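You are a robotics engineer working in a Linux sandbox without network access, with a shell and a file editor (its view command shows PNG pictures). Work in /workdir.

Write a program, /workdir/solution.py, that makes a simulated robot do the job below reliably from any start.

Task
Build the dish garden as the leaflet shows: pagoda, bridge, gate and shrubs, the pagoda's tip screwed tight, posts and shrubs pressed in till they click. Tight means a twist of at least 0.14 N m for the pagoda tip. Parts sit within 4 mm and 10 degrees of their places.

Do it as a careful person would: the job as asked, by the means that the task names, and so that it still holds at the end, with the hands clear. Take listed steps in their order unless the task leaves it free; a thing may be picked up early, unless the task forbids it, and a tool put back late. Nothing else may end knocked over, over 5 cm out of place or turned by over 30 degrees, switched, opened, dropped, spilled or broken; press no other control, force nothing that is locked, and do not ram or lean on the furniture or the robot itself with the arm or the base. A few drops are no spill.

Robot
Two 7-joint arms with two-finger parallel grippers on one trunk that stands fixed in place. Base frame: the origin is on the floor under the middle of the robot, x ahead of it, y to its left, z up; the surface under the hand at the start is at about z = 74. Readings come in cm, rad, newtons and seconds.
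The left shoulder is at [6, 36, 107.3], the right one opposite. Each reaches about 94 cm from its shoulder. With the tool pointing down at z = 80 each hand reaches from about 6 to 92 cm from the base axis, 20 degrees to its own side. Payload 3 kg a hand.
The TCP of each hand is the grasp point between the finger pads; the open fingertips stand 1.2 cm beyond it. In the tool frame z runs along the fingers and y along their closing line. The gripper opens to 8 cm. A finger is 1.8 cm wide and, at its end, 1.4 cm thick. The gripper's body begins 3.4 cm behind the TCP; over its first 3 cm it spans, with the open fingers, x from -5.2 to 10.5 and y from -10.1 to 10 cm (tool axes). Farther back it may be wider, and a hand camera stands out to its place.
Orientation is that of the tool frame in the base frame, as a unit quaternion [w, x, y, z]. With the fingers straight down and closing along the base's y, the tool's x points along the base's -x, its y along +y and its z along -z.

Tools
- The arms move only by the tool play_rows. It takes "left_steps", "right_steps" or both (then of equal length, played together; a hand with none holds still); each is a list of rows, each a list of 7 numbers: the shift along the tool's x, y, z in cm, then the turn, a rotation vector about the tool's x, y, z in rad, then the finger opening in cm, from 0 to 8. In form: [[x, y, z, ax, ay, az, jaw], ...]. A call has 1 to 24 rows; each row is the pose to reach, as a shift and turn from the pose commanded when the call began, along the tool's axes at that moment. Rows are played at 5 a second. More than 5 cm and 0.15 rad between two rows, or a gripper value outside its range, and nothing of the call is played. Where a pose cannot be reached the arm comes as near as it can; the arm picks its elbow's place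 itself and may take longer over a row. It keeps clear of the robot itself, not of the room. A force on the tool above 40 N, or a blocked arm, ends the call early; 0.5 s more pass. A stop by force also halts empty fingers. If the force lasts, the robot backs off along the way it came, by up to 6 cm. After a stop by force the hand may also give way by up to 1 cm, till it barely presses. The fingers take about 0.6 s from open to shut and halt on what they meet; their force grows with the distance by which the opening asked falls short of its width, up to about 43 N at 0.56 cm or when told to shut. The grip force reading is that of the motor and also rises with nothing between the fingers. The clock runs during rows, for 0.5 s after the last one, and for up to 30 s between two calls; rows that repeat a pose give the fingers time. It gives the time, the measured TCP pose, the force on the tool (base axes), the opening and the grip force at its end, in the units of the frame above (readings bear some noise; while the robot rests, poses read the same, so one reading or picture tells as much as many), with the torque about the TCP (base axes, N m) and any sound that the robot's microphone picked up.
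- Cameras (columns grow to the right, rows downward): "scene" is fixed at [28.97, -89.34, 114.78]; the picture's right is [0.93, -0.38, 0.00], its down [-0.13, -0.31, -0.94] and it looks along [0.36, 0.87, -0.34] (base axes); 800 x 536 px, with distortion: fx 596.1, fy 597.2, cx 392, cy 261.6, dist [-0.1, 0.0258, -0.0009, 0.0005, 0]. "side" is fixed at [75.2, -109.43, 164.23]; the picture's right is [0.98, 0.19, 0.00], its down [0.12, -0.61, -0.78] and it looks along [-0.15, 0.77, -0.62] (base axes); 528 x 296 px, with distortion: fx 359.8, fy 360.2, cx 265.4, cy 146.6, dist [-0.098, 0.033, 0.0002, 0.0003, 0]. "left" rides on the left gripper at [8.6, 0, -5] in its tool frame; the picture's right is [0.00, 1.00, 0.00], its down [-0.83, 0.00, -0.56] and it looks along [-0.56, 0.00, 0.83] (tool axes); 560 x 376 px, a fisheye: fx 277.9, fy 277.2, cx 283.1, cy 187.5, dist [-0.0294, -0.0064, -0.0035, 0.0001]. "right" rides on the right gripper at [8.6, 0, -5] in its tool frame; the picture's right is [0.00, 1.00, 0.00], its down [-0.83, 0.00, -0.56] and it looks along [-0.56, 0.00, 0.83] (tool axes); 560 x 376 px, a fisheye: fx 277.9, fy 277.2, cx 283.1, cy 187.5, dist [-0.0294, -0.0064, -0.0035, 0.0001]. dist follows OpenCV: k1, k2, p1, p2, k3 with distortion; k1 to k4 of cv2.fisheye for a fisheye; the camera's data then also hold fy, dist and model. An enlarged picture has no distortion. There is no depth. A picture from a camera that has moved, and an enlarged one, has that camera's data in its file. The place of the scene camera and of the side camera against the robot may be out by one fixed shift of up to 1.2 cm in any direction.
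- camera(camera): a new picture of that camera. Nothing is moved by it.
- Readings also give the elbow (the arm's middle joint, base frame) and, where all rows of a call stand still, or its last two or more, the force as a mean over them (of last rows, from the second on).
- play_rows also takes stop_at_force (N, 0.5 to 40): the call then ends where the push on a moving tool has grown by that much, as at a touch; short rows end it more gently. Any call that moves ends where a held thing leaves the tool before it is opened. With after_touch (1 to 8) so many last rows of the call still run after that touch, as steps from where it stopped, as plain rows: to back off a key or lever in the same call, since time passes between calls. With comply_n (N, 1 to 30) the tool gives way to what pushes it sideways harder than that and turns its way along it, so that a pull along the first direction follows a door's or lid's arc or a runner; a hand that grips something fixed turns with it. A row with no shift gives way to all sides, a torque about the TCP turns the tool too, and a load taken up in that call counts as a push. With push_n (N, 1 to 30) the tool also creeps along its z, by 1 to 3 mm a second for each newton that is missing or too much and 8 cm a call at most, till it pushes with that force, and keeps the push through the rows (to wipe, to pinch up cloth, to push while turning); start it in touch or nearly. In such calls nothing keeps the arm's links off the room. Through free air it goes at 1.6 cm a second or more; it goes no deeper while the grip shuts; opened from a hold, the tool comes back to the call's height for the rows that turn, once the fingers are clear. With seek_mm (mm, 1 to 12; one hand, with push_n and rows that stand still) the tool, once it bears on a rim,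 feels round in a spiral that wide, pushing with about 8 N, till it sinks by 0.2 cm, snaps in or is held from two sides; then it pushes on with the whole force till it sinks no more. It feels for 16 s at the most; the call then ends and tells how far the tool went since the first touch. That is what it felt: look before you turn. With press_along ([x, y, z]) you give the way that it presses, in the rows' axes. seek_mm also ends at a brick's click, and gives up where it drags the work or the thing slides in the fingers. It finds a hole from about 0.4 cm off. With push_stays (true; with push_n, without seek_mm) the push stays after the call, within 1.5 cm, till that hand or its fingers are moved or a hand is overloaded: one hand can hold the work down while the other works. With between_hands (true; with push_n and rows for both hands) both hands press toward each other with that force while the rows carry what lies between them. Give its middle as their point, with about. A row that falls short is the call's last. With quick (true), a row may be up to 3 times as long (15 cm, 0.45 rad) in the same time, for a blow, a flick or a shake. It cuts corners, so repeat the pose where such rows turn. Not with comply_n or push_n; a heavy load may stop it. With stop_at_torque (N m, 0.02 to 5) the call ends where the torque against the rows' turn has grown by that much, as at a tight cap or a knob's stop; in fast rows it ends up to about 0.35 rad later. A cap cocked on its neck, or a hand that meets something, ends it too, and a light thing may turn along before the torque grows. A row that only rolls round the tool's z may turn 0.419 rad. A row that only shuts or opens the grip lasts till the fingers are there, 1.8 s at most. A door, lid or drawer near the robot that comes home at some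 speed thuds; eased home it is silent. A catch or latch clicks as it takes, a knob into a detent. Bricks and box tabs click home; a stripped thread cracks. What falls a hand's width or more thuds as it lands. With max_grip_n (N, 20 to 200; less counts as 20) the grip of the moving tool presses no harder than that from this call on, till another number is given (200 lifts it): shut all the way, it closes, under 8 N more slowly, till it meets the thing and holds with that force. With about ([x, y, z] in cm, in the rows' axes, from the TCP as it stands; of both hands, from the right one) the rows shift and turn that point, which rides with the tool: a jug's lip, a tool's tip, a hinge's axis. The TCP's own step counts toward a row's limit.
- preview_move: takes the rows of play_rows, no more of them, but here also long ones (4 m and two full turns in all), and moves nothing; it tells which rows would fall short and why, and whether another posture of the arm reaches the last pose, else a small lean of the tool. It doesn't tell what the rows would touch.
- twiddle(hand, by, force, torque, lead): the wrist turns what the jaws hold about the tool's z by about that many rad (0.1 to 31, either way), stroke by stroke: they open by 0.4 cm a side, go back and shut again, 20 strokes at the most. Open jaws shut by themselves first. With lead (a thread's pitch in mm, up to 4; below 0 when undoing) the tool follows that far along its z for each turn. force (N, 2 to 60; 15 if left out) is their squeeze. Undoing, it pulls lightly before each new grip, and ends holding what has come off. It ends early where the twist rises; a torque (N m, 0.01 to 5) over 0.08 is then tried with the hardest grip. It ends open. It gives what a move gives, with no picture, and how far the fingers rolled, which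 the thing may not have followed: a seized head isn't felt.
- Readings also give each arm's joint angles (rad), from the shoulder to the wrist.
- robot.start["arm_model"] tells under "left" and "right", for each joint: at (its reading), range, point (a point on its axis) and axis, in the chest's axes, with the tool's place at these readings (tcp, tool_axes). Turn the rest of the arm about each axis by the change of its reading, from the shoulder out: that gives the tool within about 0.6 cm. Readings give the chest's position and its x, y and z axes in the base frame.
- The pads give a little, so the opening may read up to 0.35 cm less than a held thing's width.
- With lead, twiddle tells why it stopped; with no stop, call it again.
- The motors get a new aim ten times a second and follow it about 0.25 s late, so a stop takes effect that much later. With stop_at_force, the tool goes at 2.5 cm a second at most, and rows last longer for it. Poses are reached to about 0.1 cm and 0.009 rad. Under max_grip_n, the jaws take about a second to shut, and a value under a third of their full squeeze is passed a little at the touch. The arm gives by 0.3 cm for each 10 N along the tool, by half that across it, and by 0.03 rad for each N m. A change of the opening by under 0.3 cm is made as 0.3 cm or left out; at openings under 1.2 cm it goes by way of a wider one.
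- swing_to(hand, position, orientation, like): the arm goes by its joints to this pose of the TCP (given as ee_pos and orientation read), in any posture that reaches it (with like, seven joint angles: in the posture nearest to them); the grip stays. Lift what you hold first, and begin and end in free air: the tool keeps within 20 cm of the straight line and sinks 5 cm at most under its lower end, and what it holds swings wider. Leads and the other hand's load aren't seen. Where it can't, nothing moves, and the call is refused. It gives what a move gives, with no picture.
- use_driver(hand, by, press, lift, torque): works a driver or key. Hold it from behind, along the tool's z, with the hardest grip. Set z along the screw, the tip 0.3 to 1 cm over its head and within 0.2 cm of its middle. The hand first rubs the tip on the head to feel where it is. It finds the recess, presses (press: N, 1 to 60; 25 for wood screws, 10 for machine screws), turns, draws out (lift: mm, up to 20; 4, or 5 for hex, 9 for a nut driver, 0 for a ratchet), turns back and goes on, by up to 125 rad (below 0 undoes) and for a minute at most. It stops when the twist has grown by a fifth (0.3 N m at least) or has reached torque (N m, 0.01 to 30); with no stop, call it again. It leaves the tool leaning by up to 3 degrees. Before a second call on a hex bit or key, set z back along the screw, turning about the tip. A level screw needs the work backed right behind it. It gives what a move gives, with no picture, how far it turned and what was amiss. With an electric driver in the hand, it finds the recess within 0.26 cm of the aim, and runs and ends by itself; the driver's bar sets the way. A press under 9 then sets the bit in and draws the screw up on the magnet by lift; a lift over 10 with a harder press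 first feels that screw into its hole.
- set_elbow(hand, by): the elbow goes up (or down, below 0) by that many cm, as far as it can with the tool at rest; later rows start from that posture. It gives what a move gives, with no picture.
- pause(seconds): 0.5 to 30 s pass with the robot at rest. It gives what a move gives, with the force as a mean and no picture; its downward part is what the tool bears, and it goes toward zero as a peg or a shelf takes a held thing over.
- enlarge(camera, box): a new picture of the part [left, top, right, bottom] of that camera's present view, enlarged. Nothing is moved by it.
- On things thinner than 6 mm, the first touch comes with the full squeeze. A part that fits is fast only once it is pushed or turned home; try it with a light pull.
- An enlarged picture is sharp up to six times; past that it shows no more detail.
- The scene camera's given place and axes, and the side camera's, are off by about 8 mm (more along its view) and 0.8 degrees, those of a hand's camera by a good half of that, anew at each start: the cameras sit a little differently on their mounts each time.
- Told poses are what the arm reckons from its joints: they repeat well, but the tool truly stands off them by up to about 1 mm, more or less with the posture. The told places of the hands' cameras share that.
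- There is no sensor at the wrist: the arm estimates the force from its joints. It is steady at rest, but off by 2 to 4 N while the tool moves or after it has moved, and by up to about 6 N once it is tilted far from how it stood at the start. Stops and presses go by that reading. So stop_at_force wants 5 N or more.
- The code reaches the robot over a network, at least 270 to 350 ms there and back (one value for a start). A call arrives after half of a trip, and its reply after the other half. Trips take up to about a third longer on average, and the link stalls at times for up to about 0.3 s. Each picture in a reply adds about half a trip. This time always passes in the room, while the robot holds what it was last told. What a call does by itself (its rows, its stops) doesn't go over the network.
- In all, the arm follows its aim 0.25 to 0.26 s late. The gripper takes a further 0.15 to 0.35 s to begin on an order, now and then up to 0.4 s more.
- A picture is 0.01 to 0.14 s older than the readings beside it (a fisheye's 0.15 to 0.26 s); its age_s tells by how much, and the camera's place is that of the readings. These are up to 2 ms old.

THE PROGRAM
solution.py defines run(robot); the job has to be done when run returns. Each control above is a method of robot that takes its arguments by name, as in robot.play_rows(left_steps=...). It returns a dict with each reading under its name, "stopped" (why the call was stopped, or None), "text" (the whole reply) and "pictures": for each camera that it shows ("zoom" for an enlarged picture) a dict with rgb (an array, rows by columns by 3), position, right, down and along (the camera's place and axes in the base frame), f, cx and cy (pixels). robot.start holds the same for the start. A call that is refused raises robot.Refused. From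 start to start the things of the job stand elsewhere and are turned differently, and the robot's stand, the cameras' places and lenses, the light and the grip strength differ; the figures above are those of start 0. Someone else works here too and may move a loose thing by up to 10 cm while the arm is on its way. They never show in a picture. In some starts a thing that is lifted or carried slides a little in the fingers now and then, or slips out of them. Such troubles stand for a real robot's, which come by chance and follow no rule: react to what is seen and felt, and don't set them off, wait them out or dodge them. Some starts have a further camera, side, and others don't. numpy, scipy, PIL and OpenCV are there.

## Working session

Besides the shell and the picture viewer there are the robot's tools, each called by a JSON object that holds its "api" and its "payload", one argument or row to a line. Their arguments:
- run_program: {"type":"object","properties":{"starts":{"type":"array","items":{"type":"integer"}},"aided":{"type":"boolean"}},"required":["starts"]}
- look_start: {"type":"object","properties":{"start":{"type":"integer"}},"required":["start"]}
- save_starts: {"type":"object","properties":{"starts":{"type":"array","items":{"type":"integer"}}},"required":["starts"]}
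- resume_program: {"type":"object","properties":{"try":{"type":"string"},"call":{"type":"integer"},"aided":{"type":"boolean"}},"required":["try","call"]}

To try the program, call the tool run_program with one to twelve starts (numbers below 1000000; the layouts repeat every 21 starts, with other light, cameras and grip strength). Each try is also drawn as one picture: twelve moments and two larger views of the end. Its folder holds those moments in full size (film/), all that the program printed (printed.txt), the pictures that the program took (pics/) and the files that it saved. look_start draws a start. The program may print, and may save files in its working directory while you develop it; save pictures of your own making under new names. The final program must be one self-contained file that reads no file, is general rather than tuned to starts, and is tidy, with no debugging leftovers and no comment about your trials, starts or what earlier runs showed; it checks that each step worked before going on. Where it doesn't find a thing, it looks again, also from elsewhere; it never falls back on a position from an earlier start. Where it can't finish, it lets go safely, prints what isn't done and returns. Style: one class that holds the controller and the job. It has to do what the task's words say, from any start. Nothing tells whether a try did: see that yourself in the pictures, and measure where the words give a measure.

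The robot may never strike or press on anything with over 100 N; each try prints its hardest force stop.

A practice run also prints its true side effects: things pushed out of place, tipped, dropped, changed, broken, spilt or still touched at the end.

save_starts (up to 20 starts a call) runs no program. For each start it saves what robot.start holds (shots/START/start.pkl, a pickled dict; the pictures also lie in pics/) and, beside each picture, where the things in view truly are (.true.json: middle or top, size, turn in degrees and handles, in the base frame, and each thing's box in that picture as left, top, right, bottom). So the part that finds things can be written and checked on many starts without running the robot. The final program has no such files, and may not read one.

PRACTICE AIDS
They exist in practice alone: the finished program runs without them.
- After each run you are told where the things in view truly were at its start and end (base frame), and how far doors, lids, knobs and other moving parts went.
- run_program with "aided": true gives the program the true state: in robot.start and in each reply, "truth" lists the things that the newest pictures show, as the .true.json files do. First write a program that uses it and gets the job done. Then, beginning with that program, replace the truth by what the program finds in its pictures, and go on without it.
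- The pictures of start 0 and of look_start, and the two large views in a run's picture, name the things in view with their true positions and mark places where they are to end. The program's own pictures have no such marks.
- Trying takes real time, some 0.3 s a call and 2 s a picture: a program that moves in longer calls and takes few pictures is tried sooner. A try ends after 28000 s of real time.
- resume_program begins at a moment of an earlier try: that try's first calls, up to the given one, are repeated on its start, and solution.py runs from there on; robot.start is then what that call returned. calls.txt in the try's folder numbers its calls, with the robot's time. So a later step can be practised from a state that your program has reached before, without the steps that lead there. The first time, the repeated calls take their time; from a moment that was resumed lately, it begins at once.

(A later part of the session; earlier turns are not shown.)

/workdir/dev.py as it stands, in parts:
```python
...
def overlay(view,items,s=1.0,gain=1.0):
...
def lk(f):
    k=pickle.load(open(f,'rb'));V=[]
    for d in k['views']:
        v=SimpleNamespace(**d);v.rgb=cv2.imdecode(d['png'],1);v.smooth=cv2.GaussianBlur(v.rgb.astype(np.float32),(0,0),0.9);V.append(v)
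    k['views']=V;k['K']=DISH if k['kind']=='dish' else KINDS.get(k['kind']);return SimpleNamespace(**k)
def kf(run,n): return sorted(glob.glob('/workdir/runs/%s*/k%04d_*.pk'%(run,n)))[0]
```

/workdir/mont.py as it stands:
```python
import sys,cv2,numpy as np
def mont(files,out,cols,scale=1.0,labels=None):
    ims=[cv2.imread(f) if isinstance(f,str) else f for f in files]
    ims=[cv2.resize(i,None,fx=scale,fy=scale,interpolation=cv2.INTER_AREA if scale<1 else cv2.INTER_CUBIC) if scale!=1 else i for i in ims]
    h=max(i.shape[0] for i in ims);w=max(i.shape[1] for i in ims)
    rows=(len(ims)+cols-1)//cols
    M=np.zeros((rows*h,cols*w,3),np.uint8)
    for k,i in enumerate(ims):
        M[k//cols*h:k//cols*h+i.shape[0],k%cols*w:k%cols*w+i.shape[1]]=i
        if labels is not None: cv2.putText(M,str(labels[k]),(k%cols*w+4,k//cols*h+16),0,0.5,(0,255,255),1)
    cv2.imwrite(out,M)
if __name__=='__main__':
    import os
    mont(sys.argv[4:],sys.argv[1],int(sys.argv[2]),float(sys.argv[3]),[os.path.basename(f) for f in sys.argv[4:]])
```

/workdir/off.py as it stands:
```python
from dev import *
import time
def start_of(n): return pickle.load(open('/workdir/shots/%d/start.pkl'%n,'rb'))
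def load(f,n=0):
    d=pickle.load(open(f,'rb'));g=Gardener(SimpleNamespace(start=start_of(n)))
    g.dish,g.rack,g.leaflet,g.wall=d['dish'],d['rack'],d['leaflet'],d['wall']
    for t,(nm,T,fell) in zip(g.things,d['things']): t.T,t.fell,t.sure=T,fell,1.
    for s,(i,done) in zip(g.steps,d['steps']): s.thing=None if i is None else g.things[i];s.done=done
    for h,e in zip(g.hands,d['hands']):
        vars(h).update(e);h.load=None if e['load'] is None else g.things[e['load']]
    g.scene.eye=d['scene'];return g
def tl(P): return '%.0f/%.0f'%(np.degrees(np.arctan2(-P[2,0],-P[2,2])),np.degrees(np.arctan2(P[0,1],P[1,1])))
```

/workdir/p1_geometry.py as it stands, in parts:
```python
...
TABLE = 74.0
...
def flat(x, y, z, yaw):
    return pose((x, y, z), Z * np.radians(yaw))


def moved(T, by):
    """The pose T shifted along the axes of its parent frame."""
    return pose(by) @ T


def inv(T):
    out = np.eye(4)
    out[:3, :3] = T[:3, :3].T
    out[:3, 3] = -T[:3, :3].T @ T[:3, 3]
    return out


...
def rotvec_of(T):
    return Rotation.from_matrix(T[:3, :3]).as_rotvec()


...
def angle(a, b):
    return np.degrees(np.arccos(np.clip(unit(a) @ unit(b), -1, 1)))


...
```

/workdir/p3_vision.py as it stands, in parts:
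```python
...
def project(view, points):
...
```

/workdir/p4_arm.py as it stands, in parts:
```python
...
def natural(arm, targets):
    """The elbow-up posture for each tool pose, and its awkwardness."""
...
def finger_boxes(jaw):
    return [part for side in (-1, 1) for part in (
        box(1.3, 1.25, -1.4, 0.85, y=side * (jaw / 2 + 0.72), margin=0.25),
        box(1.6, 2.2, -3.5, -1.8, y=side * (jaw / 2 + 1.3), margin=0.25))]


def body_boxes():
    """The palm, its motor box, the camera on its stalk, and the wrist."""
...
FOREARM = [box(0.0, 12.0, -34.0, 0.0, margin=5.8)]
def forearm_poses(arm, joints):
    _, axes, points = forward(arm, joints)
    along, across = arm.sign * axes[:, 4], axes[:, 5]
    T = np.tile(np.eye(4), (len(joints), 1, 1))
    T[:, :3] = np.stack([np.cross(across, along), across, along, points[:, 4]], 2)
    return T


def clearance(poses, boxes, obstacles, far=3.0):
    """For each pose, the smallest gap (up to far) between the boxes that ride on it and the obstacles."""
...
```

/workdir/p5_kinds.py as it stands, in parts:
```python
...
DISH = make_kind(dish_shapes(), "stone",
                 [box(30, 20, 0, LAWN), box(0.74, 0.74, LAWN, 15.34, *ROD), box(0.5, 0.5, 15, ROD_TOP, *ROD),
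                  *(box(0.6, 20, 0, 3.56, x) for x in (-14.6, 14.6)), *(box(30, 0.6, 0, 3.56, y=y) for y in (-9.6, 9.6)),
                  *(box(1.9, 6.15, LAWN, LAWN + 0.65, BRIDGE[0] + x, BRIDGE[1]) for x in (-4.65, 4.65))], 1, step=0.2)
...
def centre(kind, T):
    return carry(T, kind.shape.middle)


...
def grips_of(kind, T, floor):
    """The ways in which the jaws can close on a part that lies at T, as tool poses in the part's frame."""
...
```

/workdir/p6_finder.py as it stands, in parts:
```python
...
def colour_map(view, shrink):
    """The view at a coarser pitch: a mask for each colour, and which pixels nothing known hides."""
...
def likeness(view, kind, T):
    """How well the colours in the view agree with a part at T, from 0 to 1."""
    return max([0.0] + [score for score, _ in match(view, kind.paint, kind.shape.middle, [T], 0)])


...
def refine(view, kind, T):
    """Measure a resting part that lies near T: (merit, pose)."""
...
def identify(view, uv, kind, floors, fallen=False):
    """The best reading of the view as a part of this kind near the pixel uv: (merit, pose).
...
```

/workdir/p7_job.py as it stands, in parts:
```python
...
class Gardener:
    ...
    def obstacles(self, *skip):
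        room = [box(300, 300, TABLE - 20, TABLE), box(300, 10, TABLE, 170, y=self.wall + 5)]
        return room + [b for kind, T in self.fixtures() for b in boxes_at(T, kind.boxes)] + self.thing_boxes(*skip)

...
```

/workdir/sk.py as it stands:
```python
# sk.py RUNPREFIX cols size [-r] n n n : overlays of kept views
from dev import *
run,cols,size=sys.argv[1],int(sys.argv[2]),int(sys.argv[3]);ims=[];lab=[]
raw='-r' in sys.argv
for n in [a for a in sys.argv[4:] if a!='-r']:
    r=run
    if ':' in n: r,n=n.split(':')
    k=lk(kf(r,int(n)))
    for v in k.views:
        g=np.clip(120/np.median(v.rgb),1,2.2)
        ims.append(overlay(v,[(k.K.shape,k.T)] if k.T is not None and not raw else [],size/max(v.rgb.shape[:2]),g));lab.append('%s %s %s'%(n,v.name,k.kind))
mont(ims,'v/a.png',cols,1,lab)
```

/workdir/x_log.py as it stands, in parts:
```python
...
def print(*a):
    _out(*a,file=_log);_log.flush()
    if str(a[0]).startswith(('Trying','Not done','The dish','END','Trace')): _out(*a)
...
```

```bash
cd /workdir && cut -c1-180 runs/033_start4/log.txt | grep -n "" | sed -n '/#174/,/#185/p;/#218 t524/,+34p' | cut -d: -f2- | head -60; cat > t7.py <<'E'
from off import *
g=load('runs/033_start0/s0102_adv.pk');t=g.things[1];s=g.steps[1];h=g.hands[1]
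G=grips_of(t.kind,t.T,TABLE);obs=g.obstacles(t)
for gr in G:
    P=t.T@gr.pose;Ps=[P,moved(P,Z*5)];j,c=natural(h.arm,Ps)
    if np.isfinite(c).all(): print(tl(P),gr.width,'body',clearance(Ps,body_boxes(),obs,1.5),'fing',clearance(Ps,finger_boxes(gr.width+.7),obs,.5),'arm',c,clearance(forearm_poses(h.arm,j),FOREARM,obs))
E
python3 t7.py
```

```text
      #174 r [ 44.06 -35.95  75.55] F [1.  0.9 0.6] w 5.73 | the force on the tool changed by as much as was  | 
    ident #185 large roof 0.95 [ 44.06 -36.02  75.05] tilt 0
== #218 t524 large storey plan 1.51 right w3.1 -42/42 seat -42/83  0.2s
    confirm #220 large storey 1.00 d [-0.1   0.08  0.01] 0.2
Trying again: the large storey was not caught.
    ident #230 large storey 1.00 [ 59.1  -28.81  74.9 ] tilt 0
  find_parts #230 []
== #230 t558 large storey plan 1.62 right w3.1 -42/-42 seat -42/83  0.1s
    confirm #233 large storey 1.00 d [-0.03  0.07  0.01] 0.0
    held #238 1.00 w 3.08 d(tool) [ 0.09 -0.02 -0.09] [ 0.04 -0.05 -0.02]
   plan 0.92 right w3.1 -42/-42 seat -42/83  0.1s
    reg r 0.99 [-0.22 -0.16  0.01] | s 0.83 [-0.12 -0.04 -0.02] | l 0.99 [-0.11 -0.05  0.03]
    held #243 1.00 w 3.08 d(tool) [0.11 0.27 0.07] [ 0.06  0.11 -0.03] r 1.00 s 0.00 l 0.00
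      #248 r [73.33 -4.55 89.59] F [0.7 0.5 0.1] w 3.08 | the force on the tool changed by as much as was  | 
    lower left 5.40 [0.01 0.01]
      LAG #249 right [73.22 -4.64 84.22] 5.37 0.3 [0.17 0.87 0.18 1.45 0.8  0.87 1.2 ]
    seek left 0.03 [-0.1  -0.08]
    reg r 0.70 [-0.14 -0.14  0.09] | s 0.88 [-0.2  -0.04 -0.07] | l 0.98 [-0.18 -0.07  0.04]
    check #254 0.92 like 0.00 [ 0.04 -0.17 -0.01] [ 0.83 -0.06 -0.87]
Trying again: the large storey does not sit in its place.
  find_parts #281 [('large storey', False)]
Trying again: the large storey can't be found.
  find_parts #306 [('large storey', False)]
Trying again: the large storey can't be found.
  find_parts #333 [('large storey', False)]
Trying again: the large storey can't be found.
  find_parts #359 [('large storey', False)]
Trying again: the large storey can't be found.
  find_parts #384 [('large storey', False)]
Trying again: the large storey can't be found.
  find_parts #411 [('large storey', False)]
Trying again: the large storey can't be found.
  find_parts #437 [('large storey', False)]
Trying again: the large storey can't be found.
  find_parts #463 [('large storey', False)]
Trying again: the large storey can't be found.
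  find_parts #487 [('large storey', False)]
-15/-175 5.8 body [-0.928 -0.949] fing [0.253 0.5  ] arm [0.613 0.076] [3. 3.]
-28/-175 5.8 body [-0.926 -0.938] fing [0.276 0.5  ] arm [0.226 0.165] [3. 3.]
-42/-175 5.8 body [-0.914 -0.929] fing [0.277 0.5  ] arm [1.051 1.036] [3. 3.]
-48/-175 5.8 body [-0.91  -0.925] fing [0.27 0.5 ] arm [1.377 1.259] [1.742 3.   ]
-53/-175 5.8 body [-0.906 -0.887] fing [0.26 0.5 ] arm [2.228 2.024] [0.268 3.   ]
15/5 5.8 body [-0.928 -0.949] fing [0.253 0.5  ] arm [0.613 0.076] [3. 3.]
28/5 5.8 body [-0.926 -0.938] fing [0.276 0.5  ] arm [0.226 0.165] [3. 3.]
37/5 5.8 body [-0.962 -0.932] fing [0.28 0.5 ] arm [0.818 0.772] [3. 3.]
```

```bash
cd /workdir && ls runs/033_start4/k017*; python3 sk.py 033_start4 4 400 177 254 243
```

```text
runs/033_start4/k0171_held.pk
runs/033_start4/k0177_id.pk
```

View /workdir/v/a.png

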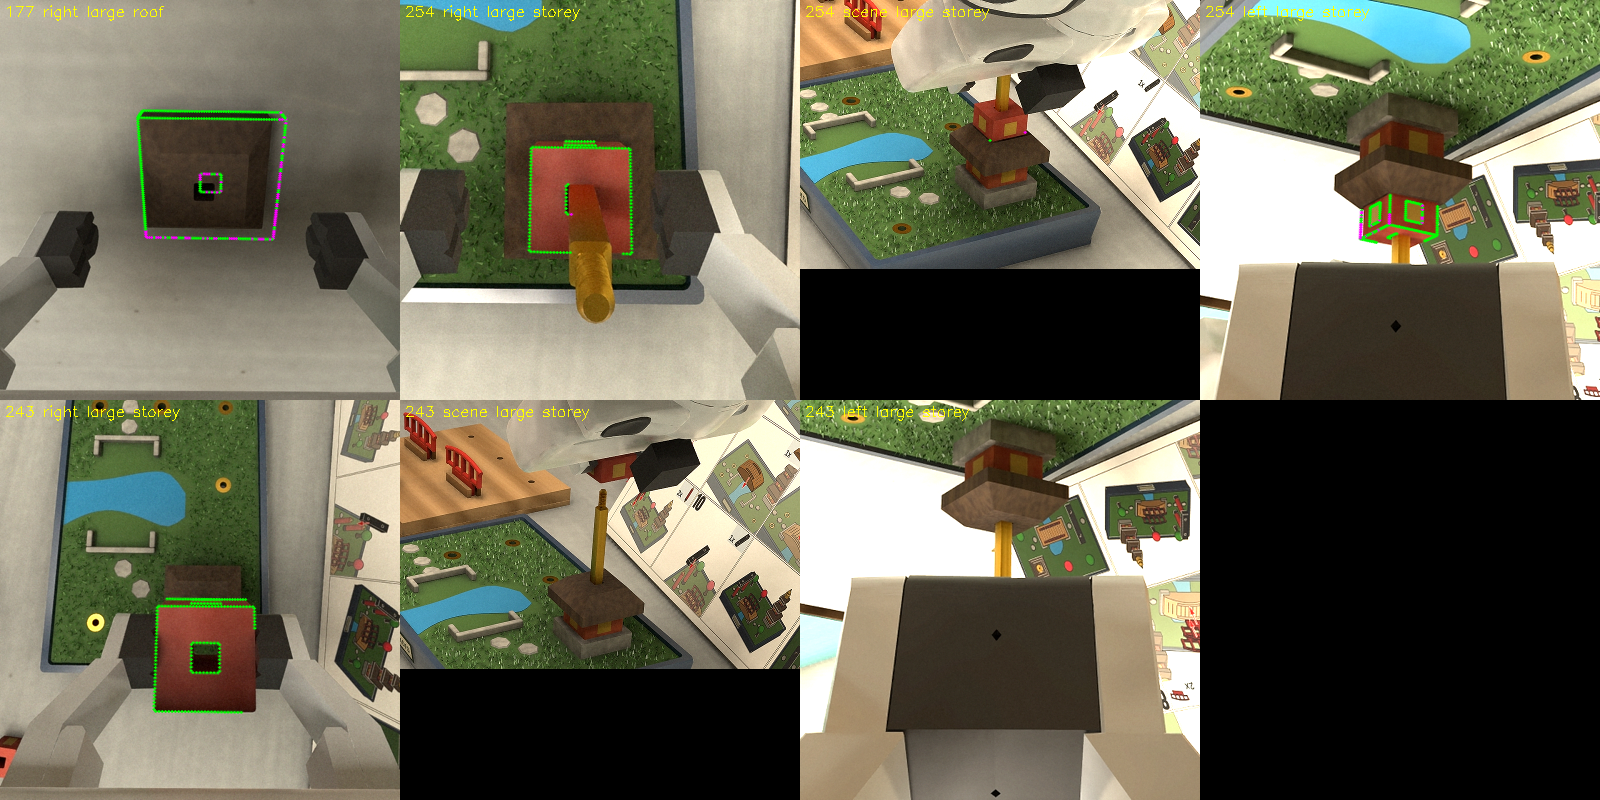

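```bash
cd /workdir && grep -B1 -A1 "LAG" runs/033_start1/log.txt | grep -v "^--\|reg\|lower" | cut -c1-150 | sed -n 6,34p; grep -h -A12 "def seek\|seek_mm" runs/02[2-9]*/printed.txt | head -5; python3 -c "
import pickle;d=pickle.load(open('shots/0/start.pkl','rb'));print(list(d))"
```

```text
    seek left 0.71 [-0.03 -0.09]
      LAG #134 right [ 73.23 -12.09  94.56] 0.83 0.6 [ 0.47  0.95  0.09  0.98 -0.7   1.66 -0.93]
      LAG #151 right [ 73.05 -11.33  82.34] 8.00 1.1 [ 0.52  1.18  0.05  0.89 -0.74  1.58 -0.85]
    seek left 2.02 [ 0.02 -0.07]
      LAG #237 right [ 73.07 -11.33  84.76] 7.97 0.1 [ 0.47  1.07  0.09  1.01 -0.71  1.52 -0.85]
    seek left 4.19 [-0.06 -0.04]
      LAG #244 right [ 73.09 -11.36  84.76] 7.95 0.0 [ 0.48  1.09  0.07  0.98 -0.69  1.53 -0.86]
    seek left 4.17 [ 0.   -0.05]
      LAG #254 right [ 73.08 -11.33  84.75] 8.02 0.5 [ 0.48  1.06  0.07  1.02 -0.68  1.5  -0.86]
    seek left 4.15 [-0.   -0.01]
      LAG #262 right [ 73.08 -11.4   84.76] 8.00 0.0 [ 0.48  1.07  0.06  1.   -0.67  1.51 -0.86]
    seek left 4.13 [-0.01 -0.07]
      LAG #289 right [ 73.11 -11.31  83.33] 7.98 0.1 [ 0.49  1.11  0.06  0.97 -0.69  1.52 -0.85]
    seek left 2.75 [ 0.01 -0.06]
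      LAG #299 right [ 73.09 -11.37  84.83] 7.92 0.0 [ 0.49  1.07  0.05  1.   -0.67  1.51 -0.86]
    seek left 4.25 [-0.01 -0.09]
      LAG #311 right [ 72.71 -11.54  81.  ] 0.44 2.9 [ 0.49  1.08  0.03  1.08 -0.67  1.4  -0.78]
    seek left 0.40 [-0.37 -0.2 ]
      LAG #326 right [ 72.71 -11.57  86.22] 8.00 0.8 [ 0.5   1.02  0.03  1.06 -0.64  1.49 -0.87]
    seek left 5.93 [-0.31 -0.23]
['stopped', 'text', 't', 'left_ee_pos', 'left_orientation', 'left_force', 'left_wrist_torque', 'left_gripper_width', 'left_grasp_force', 'left_joint angles', 'left_elbow', 'right_ee_pos', 'right_orientation', 'right_force', 'right_wrist_torque', 'right_gripper_width', 'right_grasp_force', 'right_joint angles', 'right_elbow', 'chest position', 'chest axes', 'pictures', 'arm_model']
```

```bash
cd /workdir && python3 - <<'E'
from dev import *
ims=[];lab=[]
for n in (103,108,126,137):
    k=lk(kf('033_start1',n))
    for v in k.views[:2]:
        c=project(v,centre(k.K,k.T))[0];r=v.fx*4.5/np.linalg.norm(centre(k.K,k.T)-v.T[:3,3]);s=200/r
        im=overlay(v,[(k.K.shape,k.T)],s,1.3);im=np.pad(im,((300,300),(300,300),(0,0)));u,w=(c*s+300).astype(int)
        ims.append(im[w-200:w+200,u-200:u+200]);lab.append('%d %s'%(n,v.name))
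    print(n,(inv(k.tool)@k.T)[:3,3],np.degrees(rotvec_of(k.T))[:2])
mont(ims,'v/a.png',4,1,lab)
E
```

```text
103 [-2.338  0.087  2.596] [-0.041 -0.143]
108 [-2.273  0.11   2.4  ] [ 1.074 -0.754]
126 [-2.085  0.026  2.179] [-0.64  0.34]
137 [-2.211 -0.034  2.074] [ 2.023 -1.547]
```

View /workdir/v/a.png

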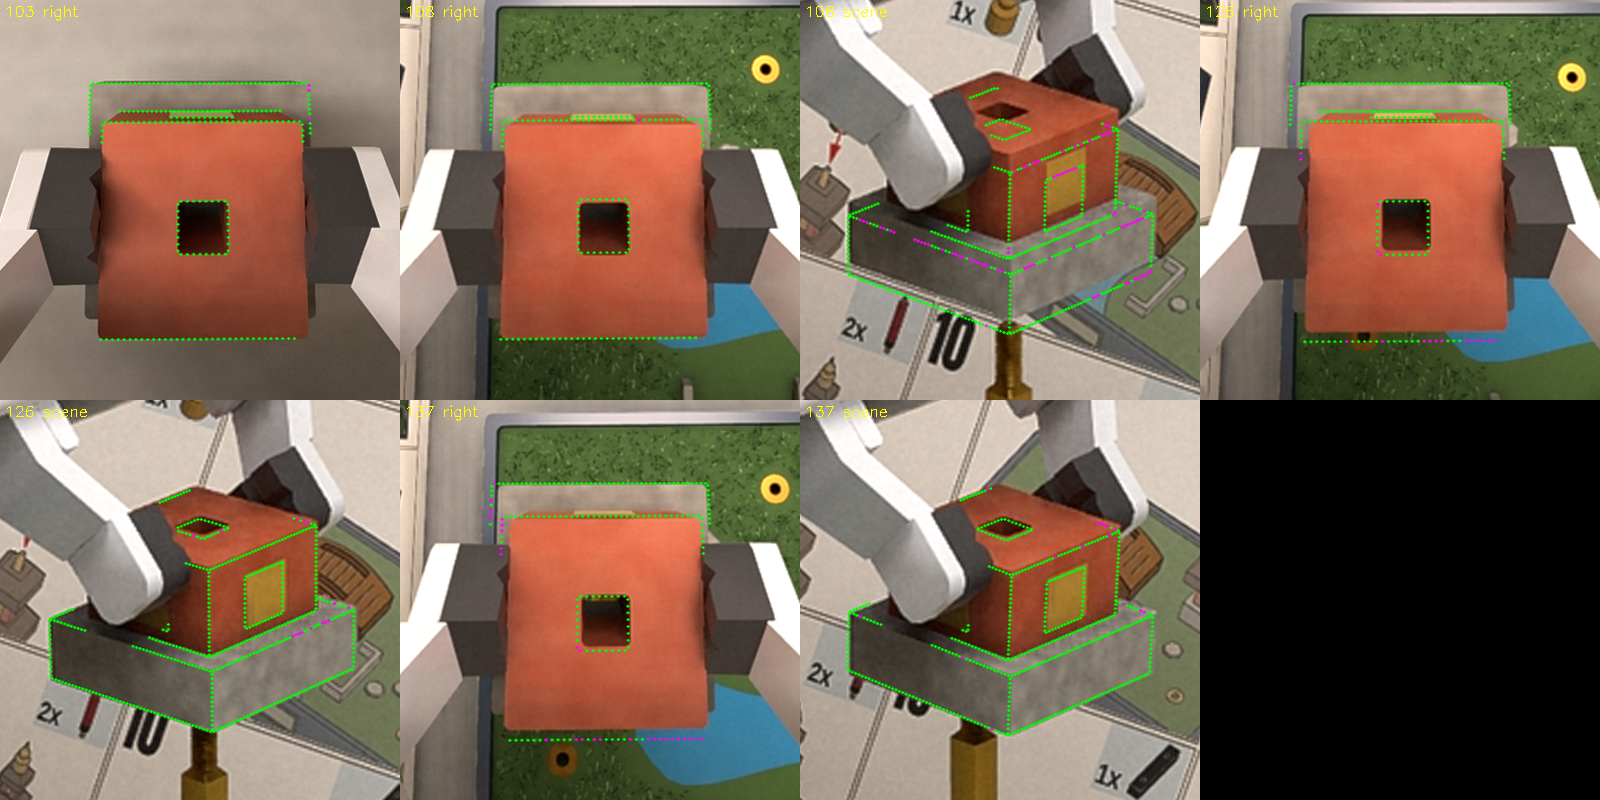

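```bash
cd /workdir && grep survey runs/033_start*/log.txt | cut -c1-220; python3 - <<'E'
from off import *
g=load(sorted(glob.glob('runs/033_start1/s*_adv.pk'))[3]);k=lk(kf('033_start1',108));v=k.views[1]
v.screens=[]
print(v.rgb.shape,v.fx,v.cx,v.cy)
mont([overlay(v,[(DISH.shape,g.dish),(k.K.shape,k.T0)],2,1.3)],'v/a.png',1,1,[''])
E
```

```text
runs/033_start0/log.txt:survey t 73.3 dish [ 68.51  -2.38 -91.16] rack [ 67.28  33.43 -97.18] leaflet [ 82.78  -3.16 -95.09] wall 64.5 scene [0.23 0.1  1.85] [ 0.38 -0.1  -0.04]
runs/033_start1/log.txt:survey t 74.9 dish [ 68.98  -2.77 -89.4 ] rack [ 75.11  27.55 -90.24] leaflet [ 82.94  -5.91 -89.51] wall 59.5 scene [ 0.37  0.92 -3.62] [-0.45  0.68  0.38]
runs/033_start4/log.txt:survey t 74.9 dish [ 68.53   3.58 -82.9 ] rack [ 73.17  35.6  -81.52] leaflet [ 85.34  -1.13 -89.9 ] wall 64.5 scene [0.21 0.81 0.63] [ 0.59 -0.33  0.23]
(538, 800, 3) 2225.7 389.59999999999997 485.5
```

View /workdir/v/a.png

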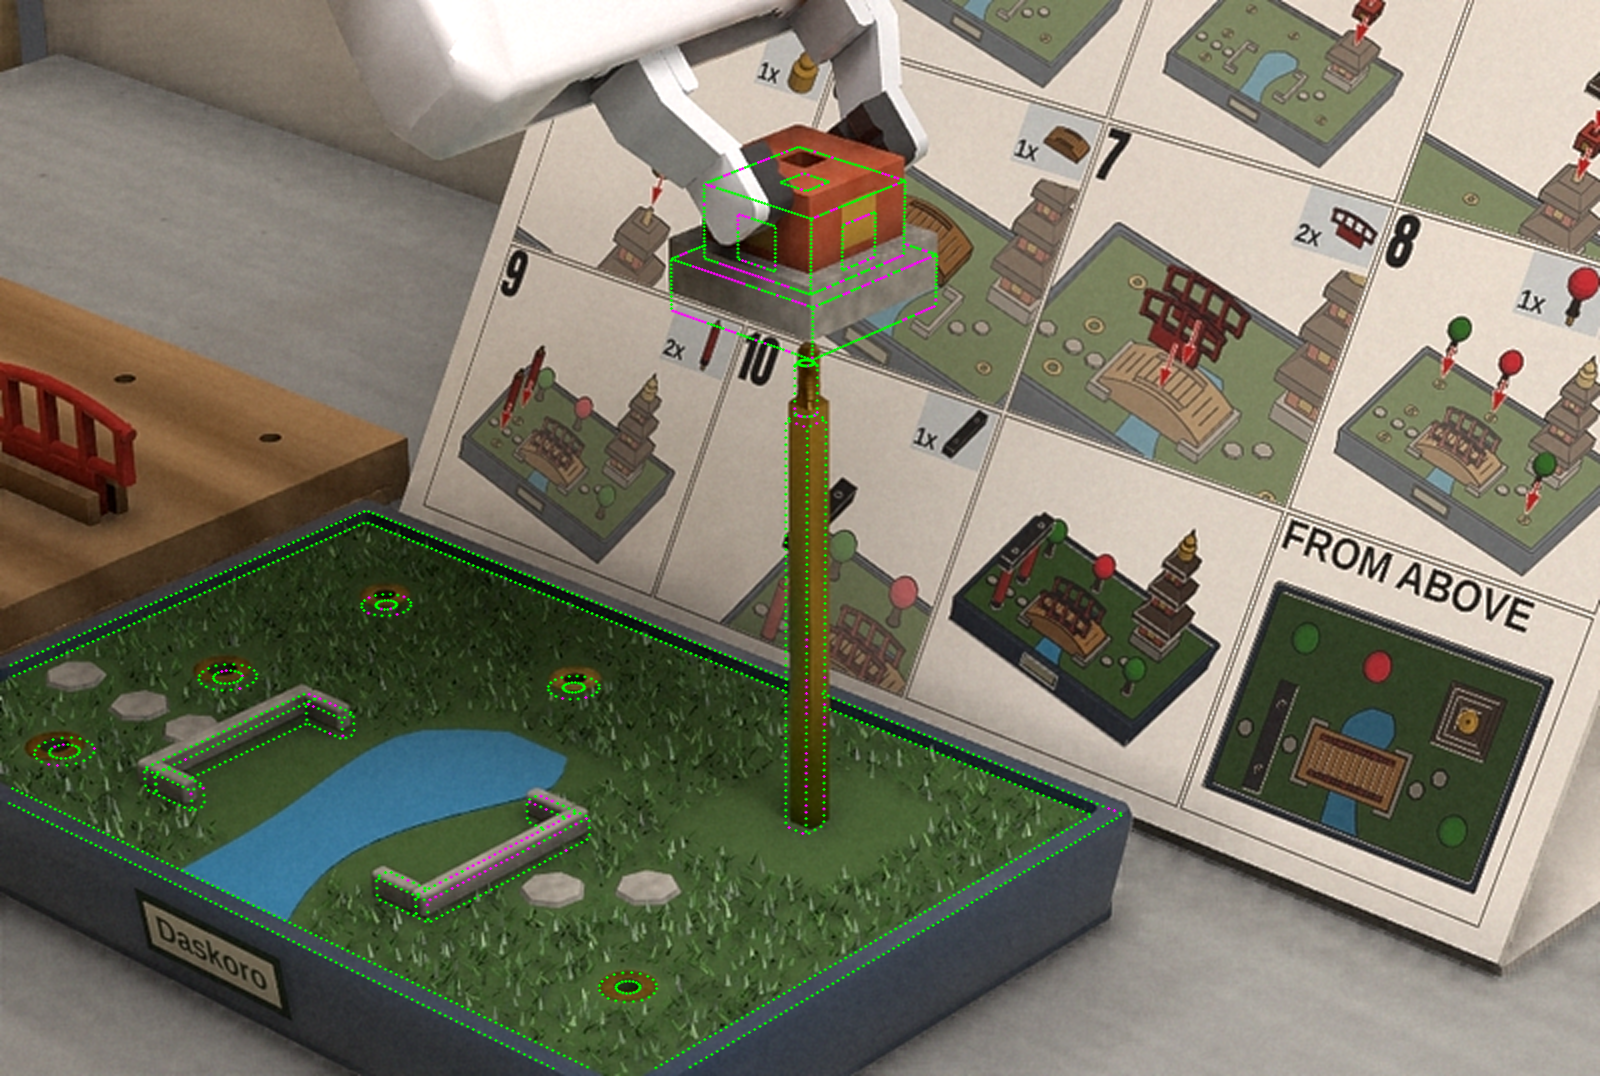

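```bash
cd /workdir && python3 - <<'E'
from dev import *
k=lk(kf('033_start4',177));v=k.views[0];print(k.merit,angle(k.T[:3,2],Z),v.white)
c=colour_map(v,1);print(v.rgb.shape,c.masks['dark'].mean(),c.free.mean())
T=flat(44.06,-36.02,74,0);print(refine(v,k.K,T),likeness(v,k.K,T))
for p in ((190,150),(190,60),(230,200)):
    l=np.log((v.smooth[p[1],p[0]]+4)/(v.white+4));print(v.smooth[p[1],p[0]],l[0]-l[1],l[2]-l[1],l.mean())
print(identify(v,k.uv,k.K,lambda p,d:[TABLE],True))
E
```

```text
0.4209867005864358 179.97006294179798 [128.462 122.062 107.669]
(560, 560, 3) 0.22564094387755101 0.71203125
(np.float64(0.38202609721017794), array([[  1.   ,  -0.007,  -0.   ,  44.07 ],
       [  0.007,   1.   ,   0.   , -35.943],
       [  0.   ,  -0.   ,   1.   ,  74.005],
       [  0.   ,   0.   ,   0.   ,   1.   ]])) 0.3129974719944948
[139.455 132.483 118.936] 0.0002964735 0.016699553 0.08509299
[152.164 145.304 130.724] -0.0045978874 0.018481046 0.17383645
[69.994 55.395 41.11 ] 0.17025286 -0.15387177 -0.7471061
(np.float64(0.4209867005864358), array([[ -1.   ,  -0.008,   0.001,  43.647],
       [ -0.008,   1.   ,  -0.   , -35.684],
       [ -0.001,  -0.   ,  -1.   ,  76.1  ],
       [  0.   ,   0.   ,   0.   ,   1.   ]]))
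```

```bash
cd /workdir && python3 - <<'E'
from dev import *
ims=[]
for run,n in (('033_start4',177),('033_start4',188),('033_start4',166)):
    k=lk(kf(run,n));v=k.views[0];c=colour_map(v,1)
    im=v.rgb[:,:,::-1].copy();ims.append(cv2.resize(im,(380,380)));im[c.masks['dark']]=(0,0,255);im[~c.free]//=3;ims.append(cv2.resize(im,(380,380)))
mont(ims,'v/a.png',4,1,['']*6)
E
```

```text
(no output)
```

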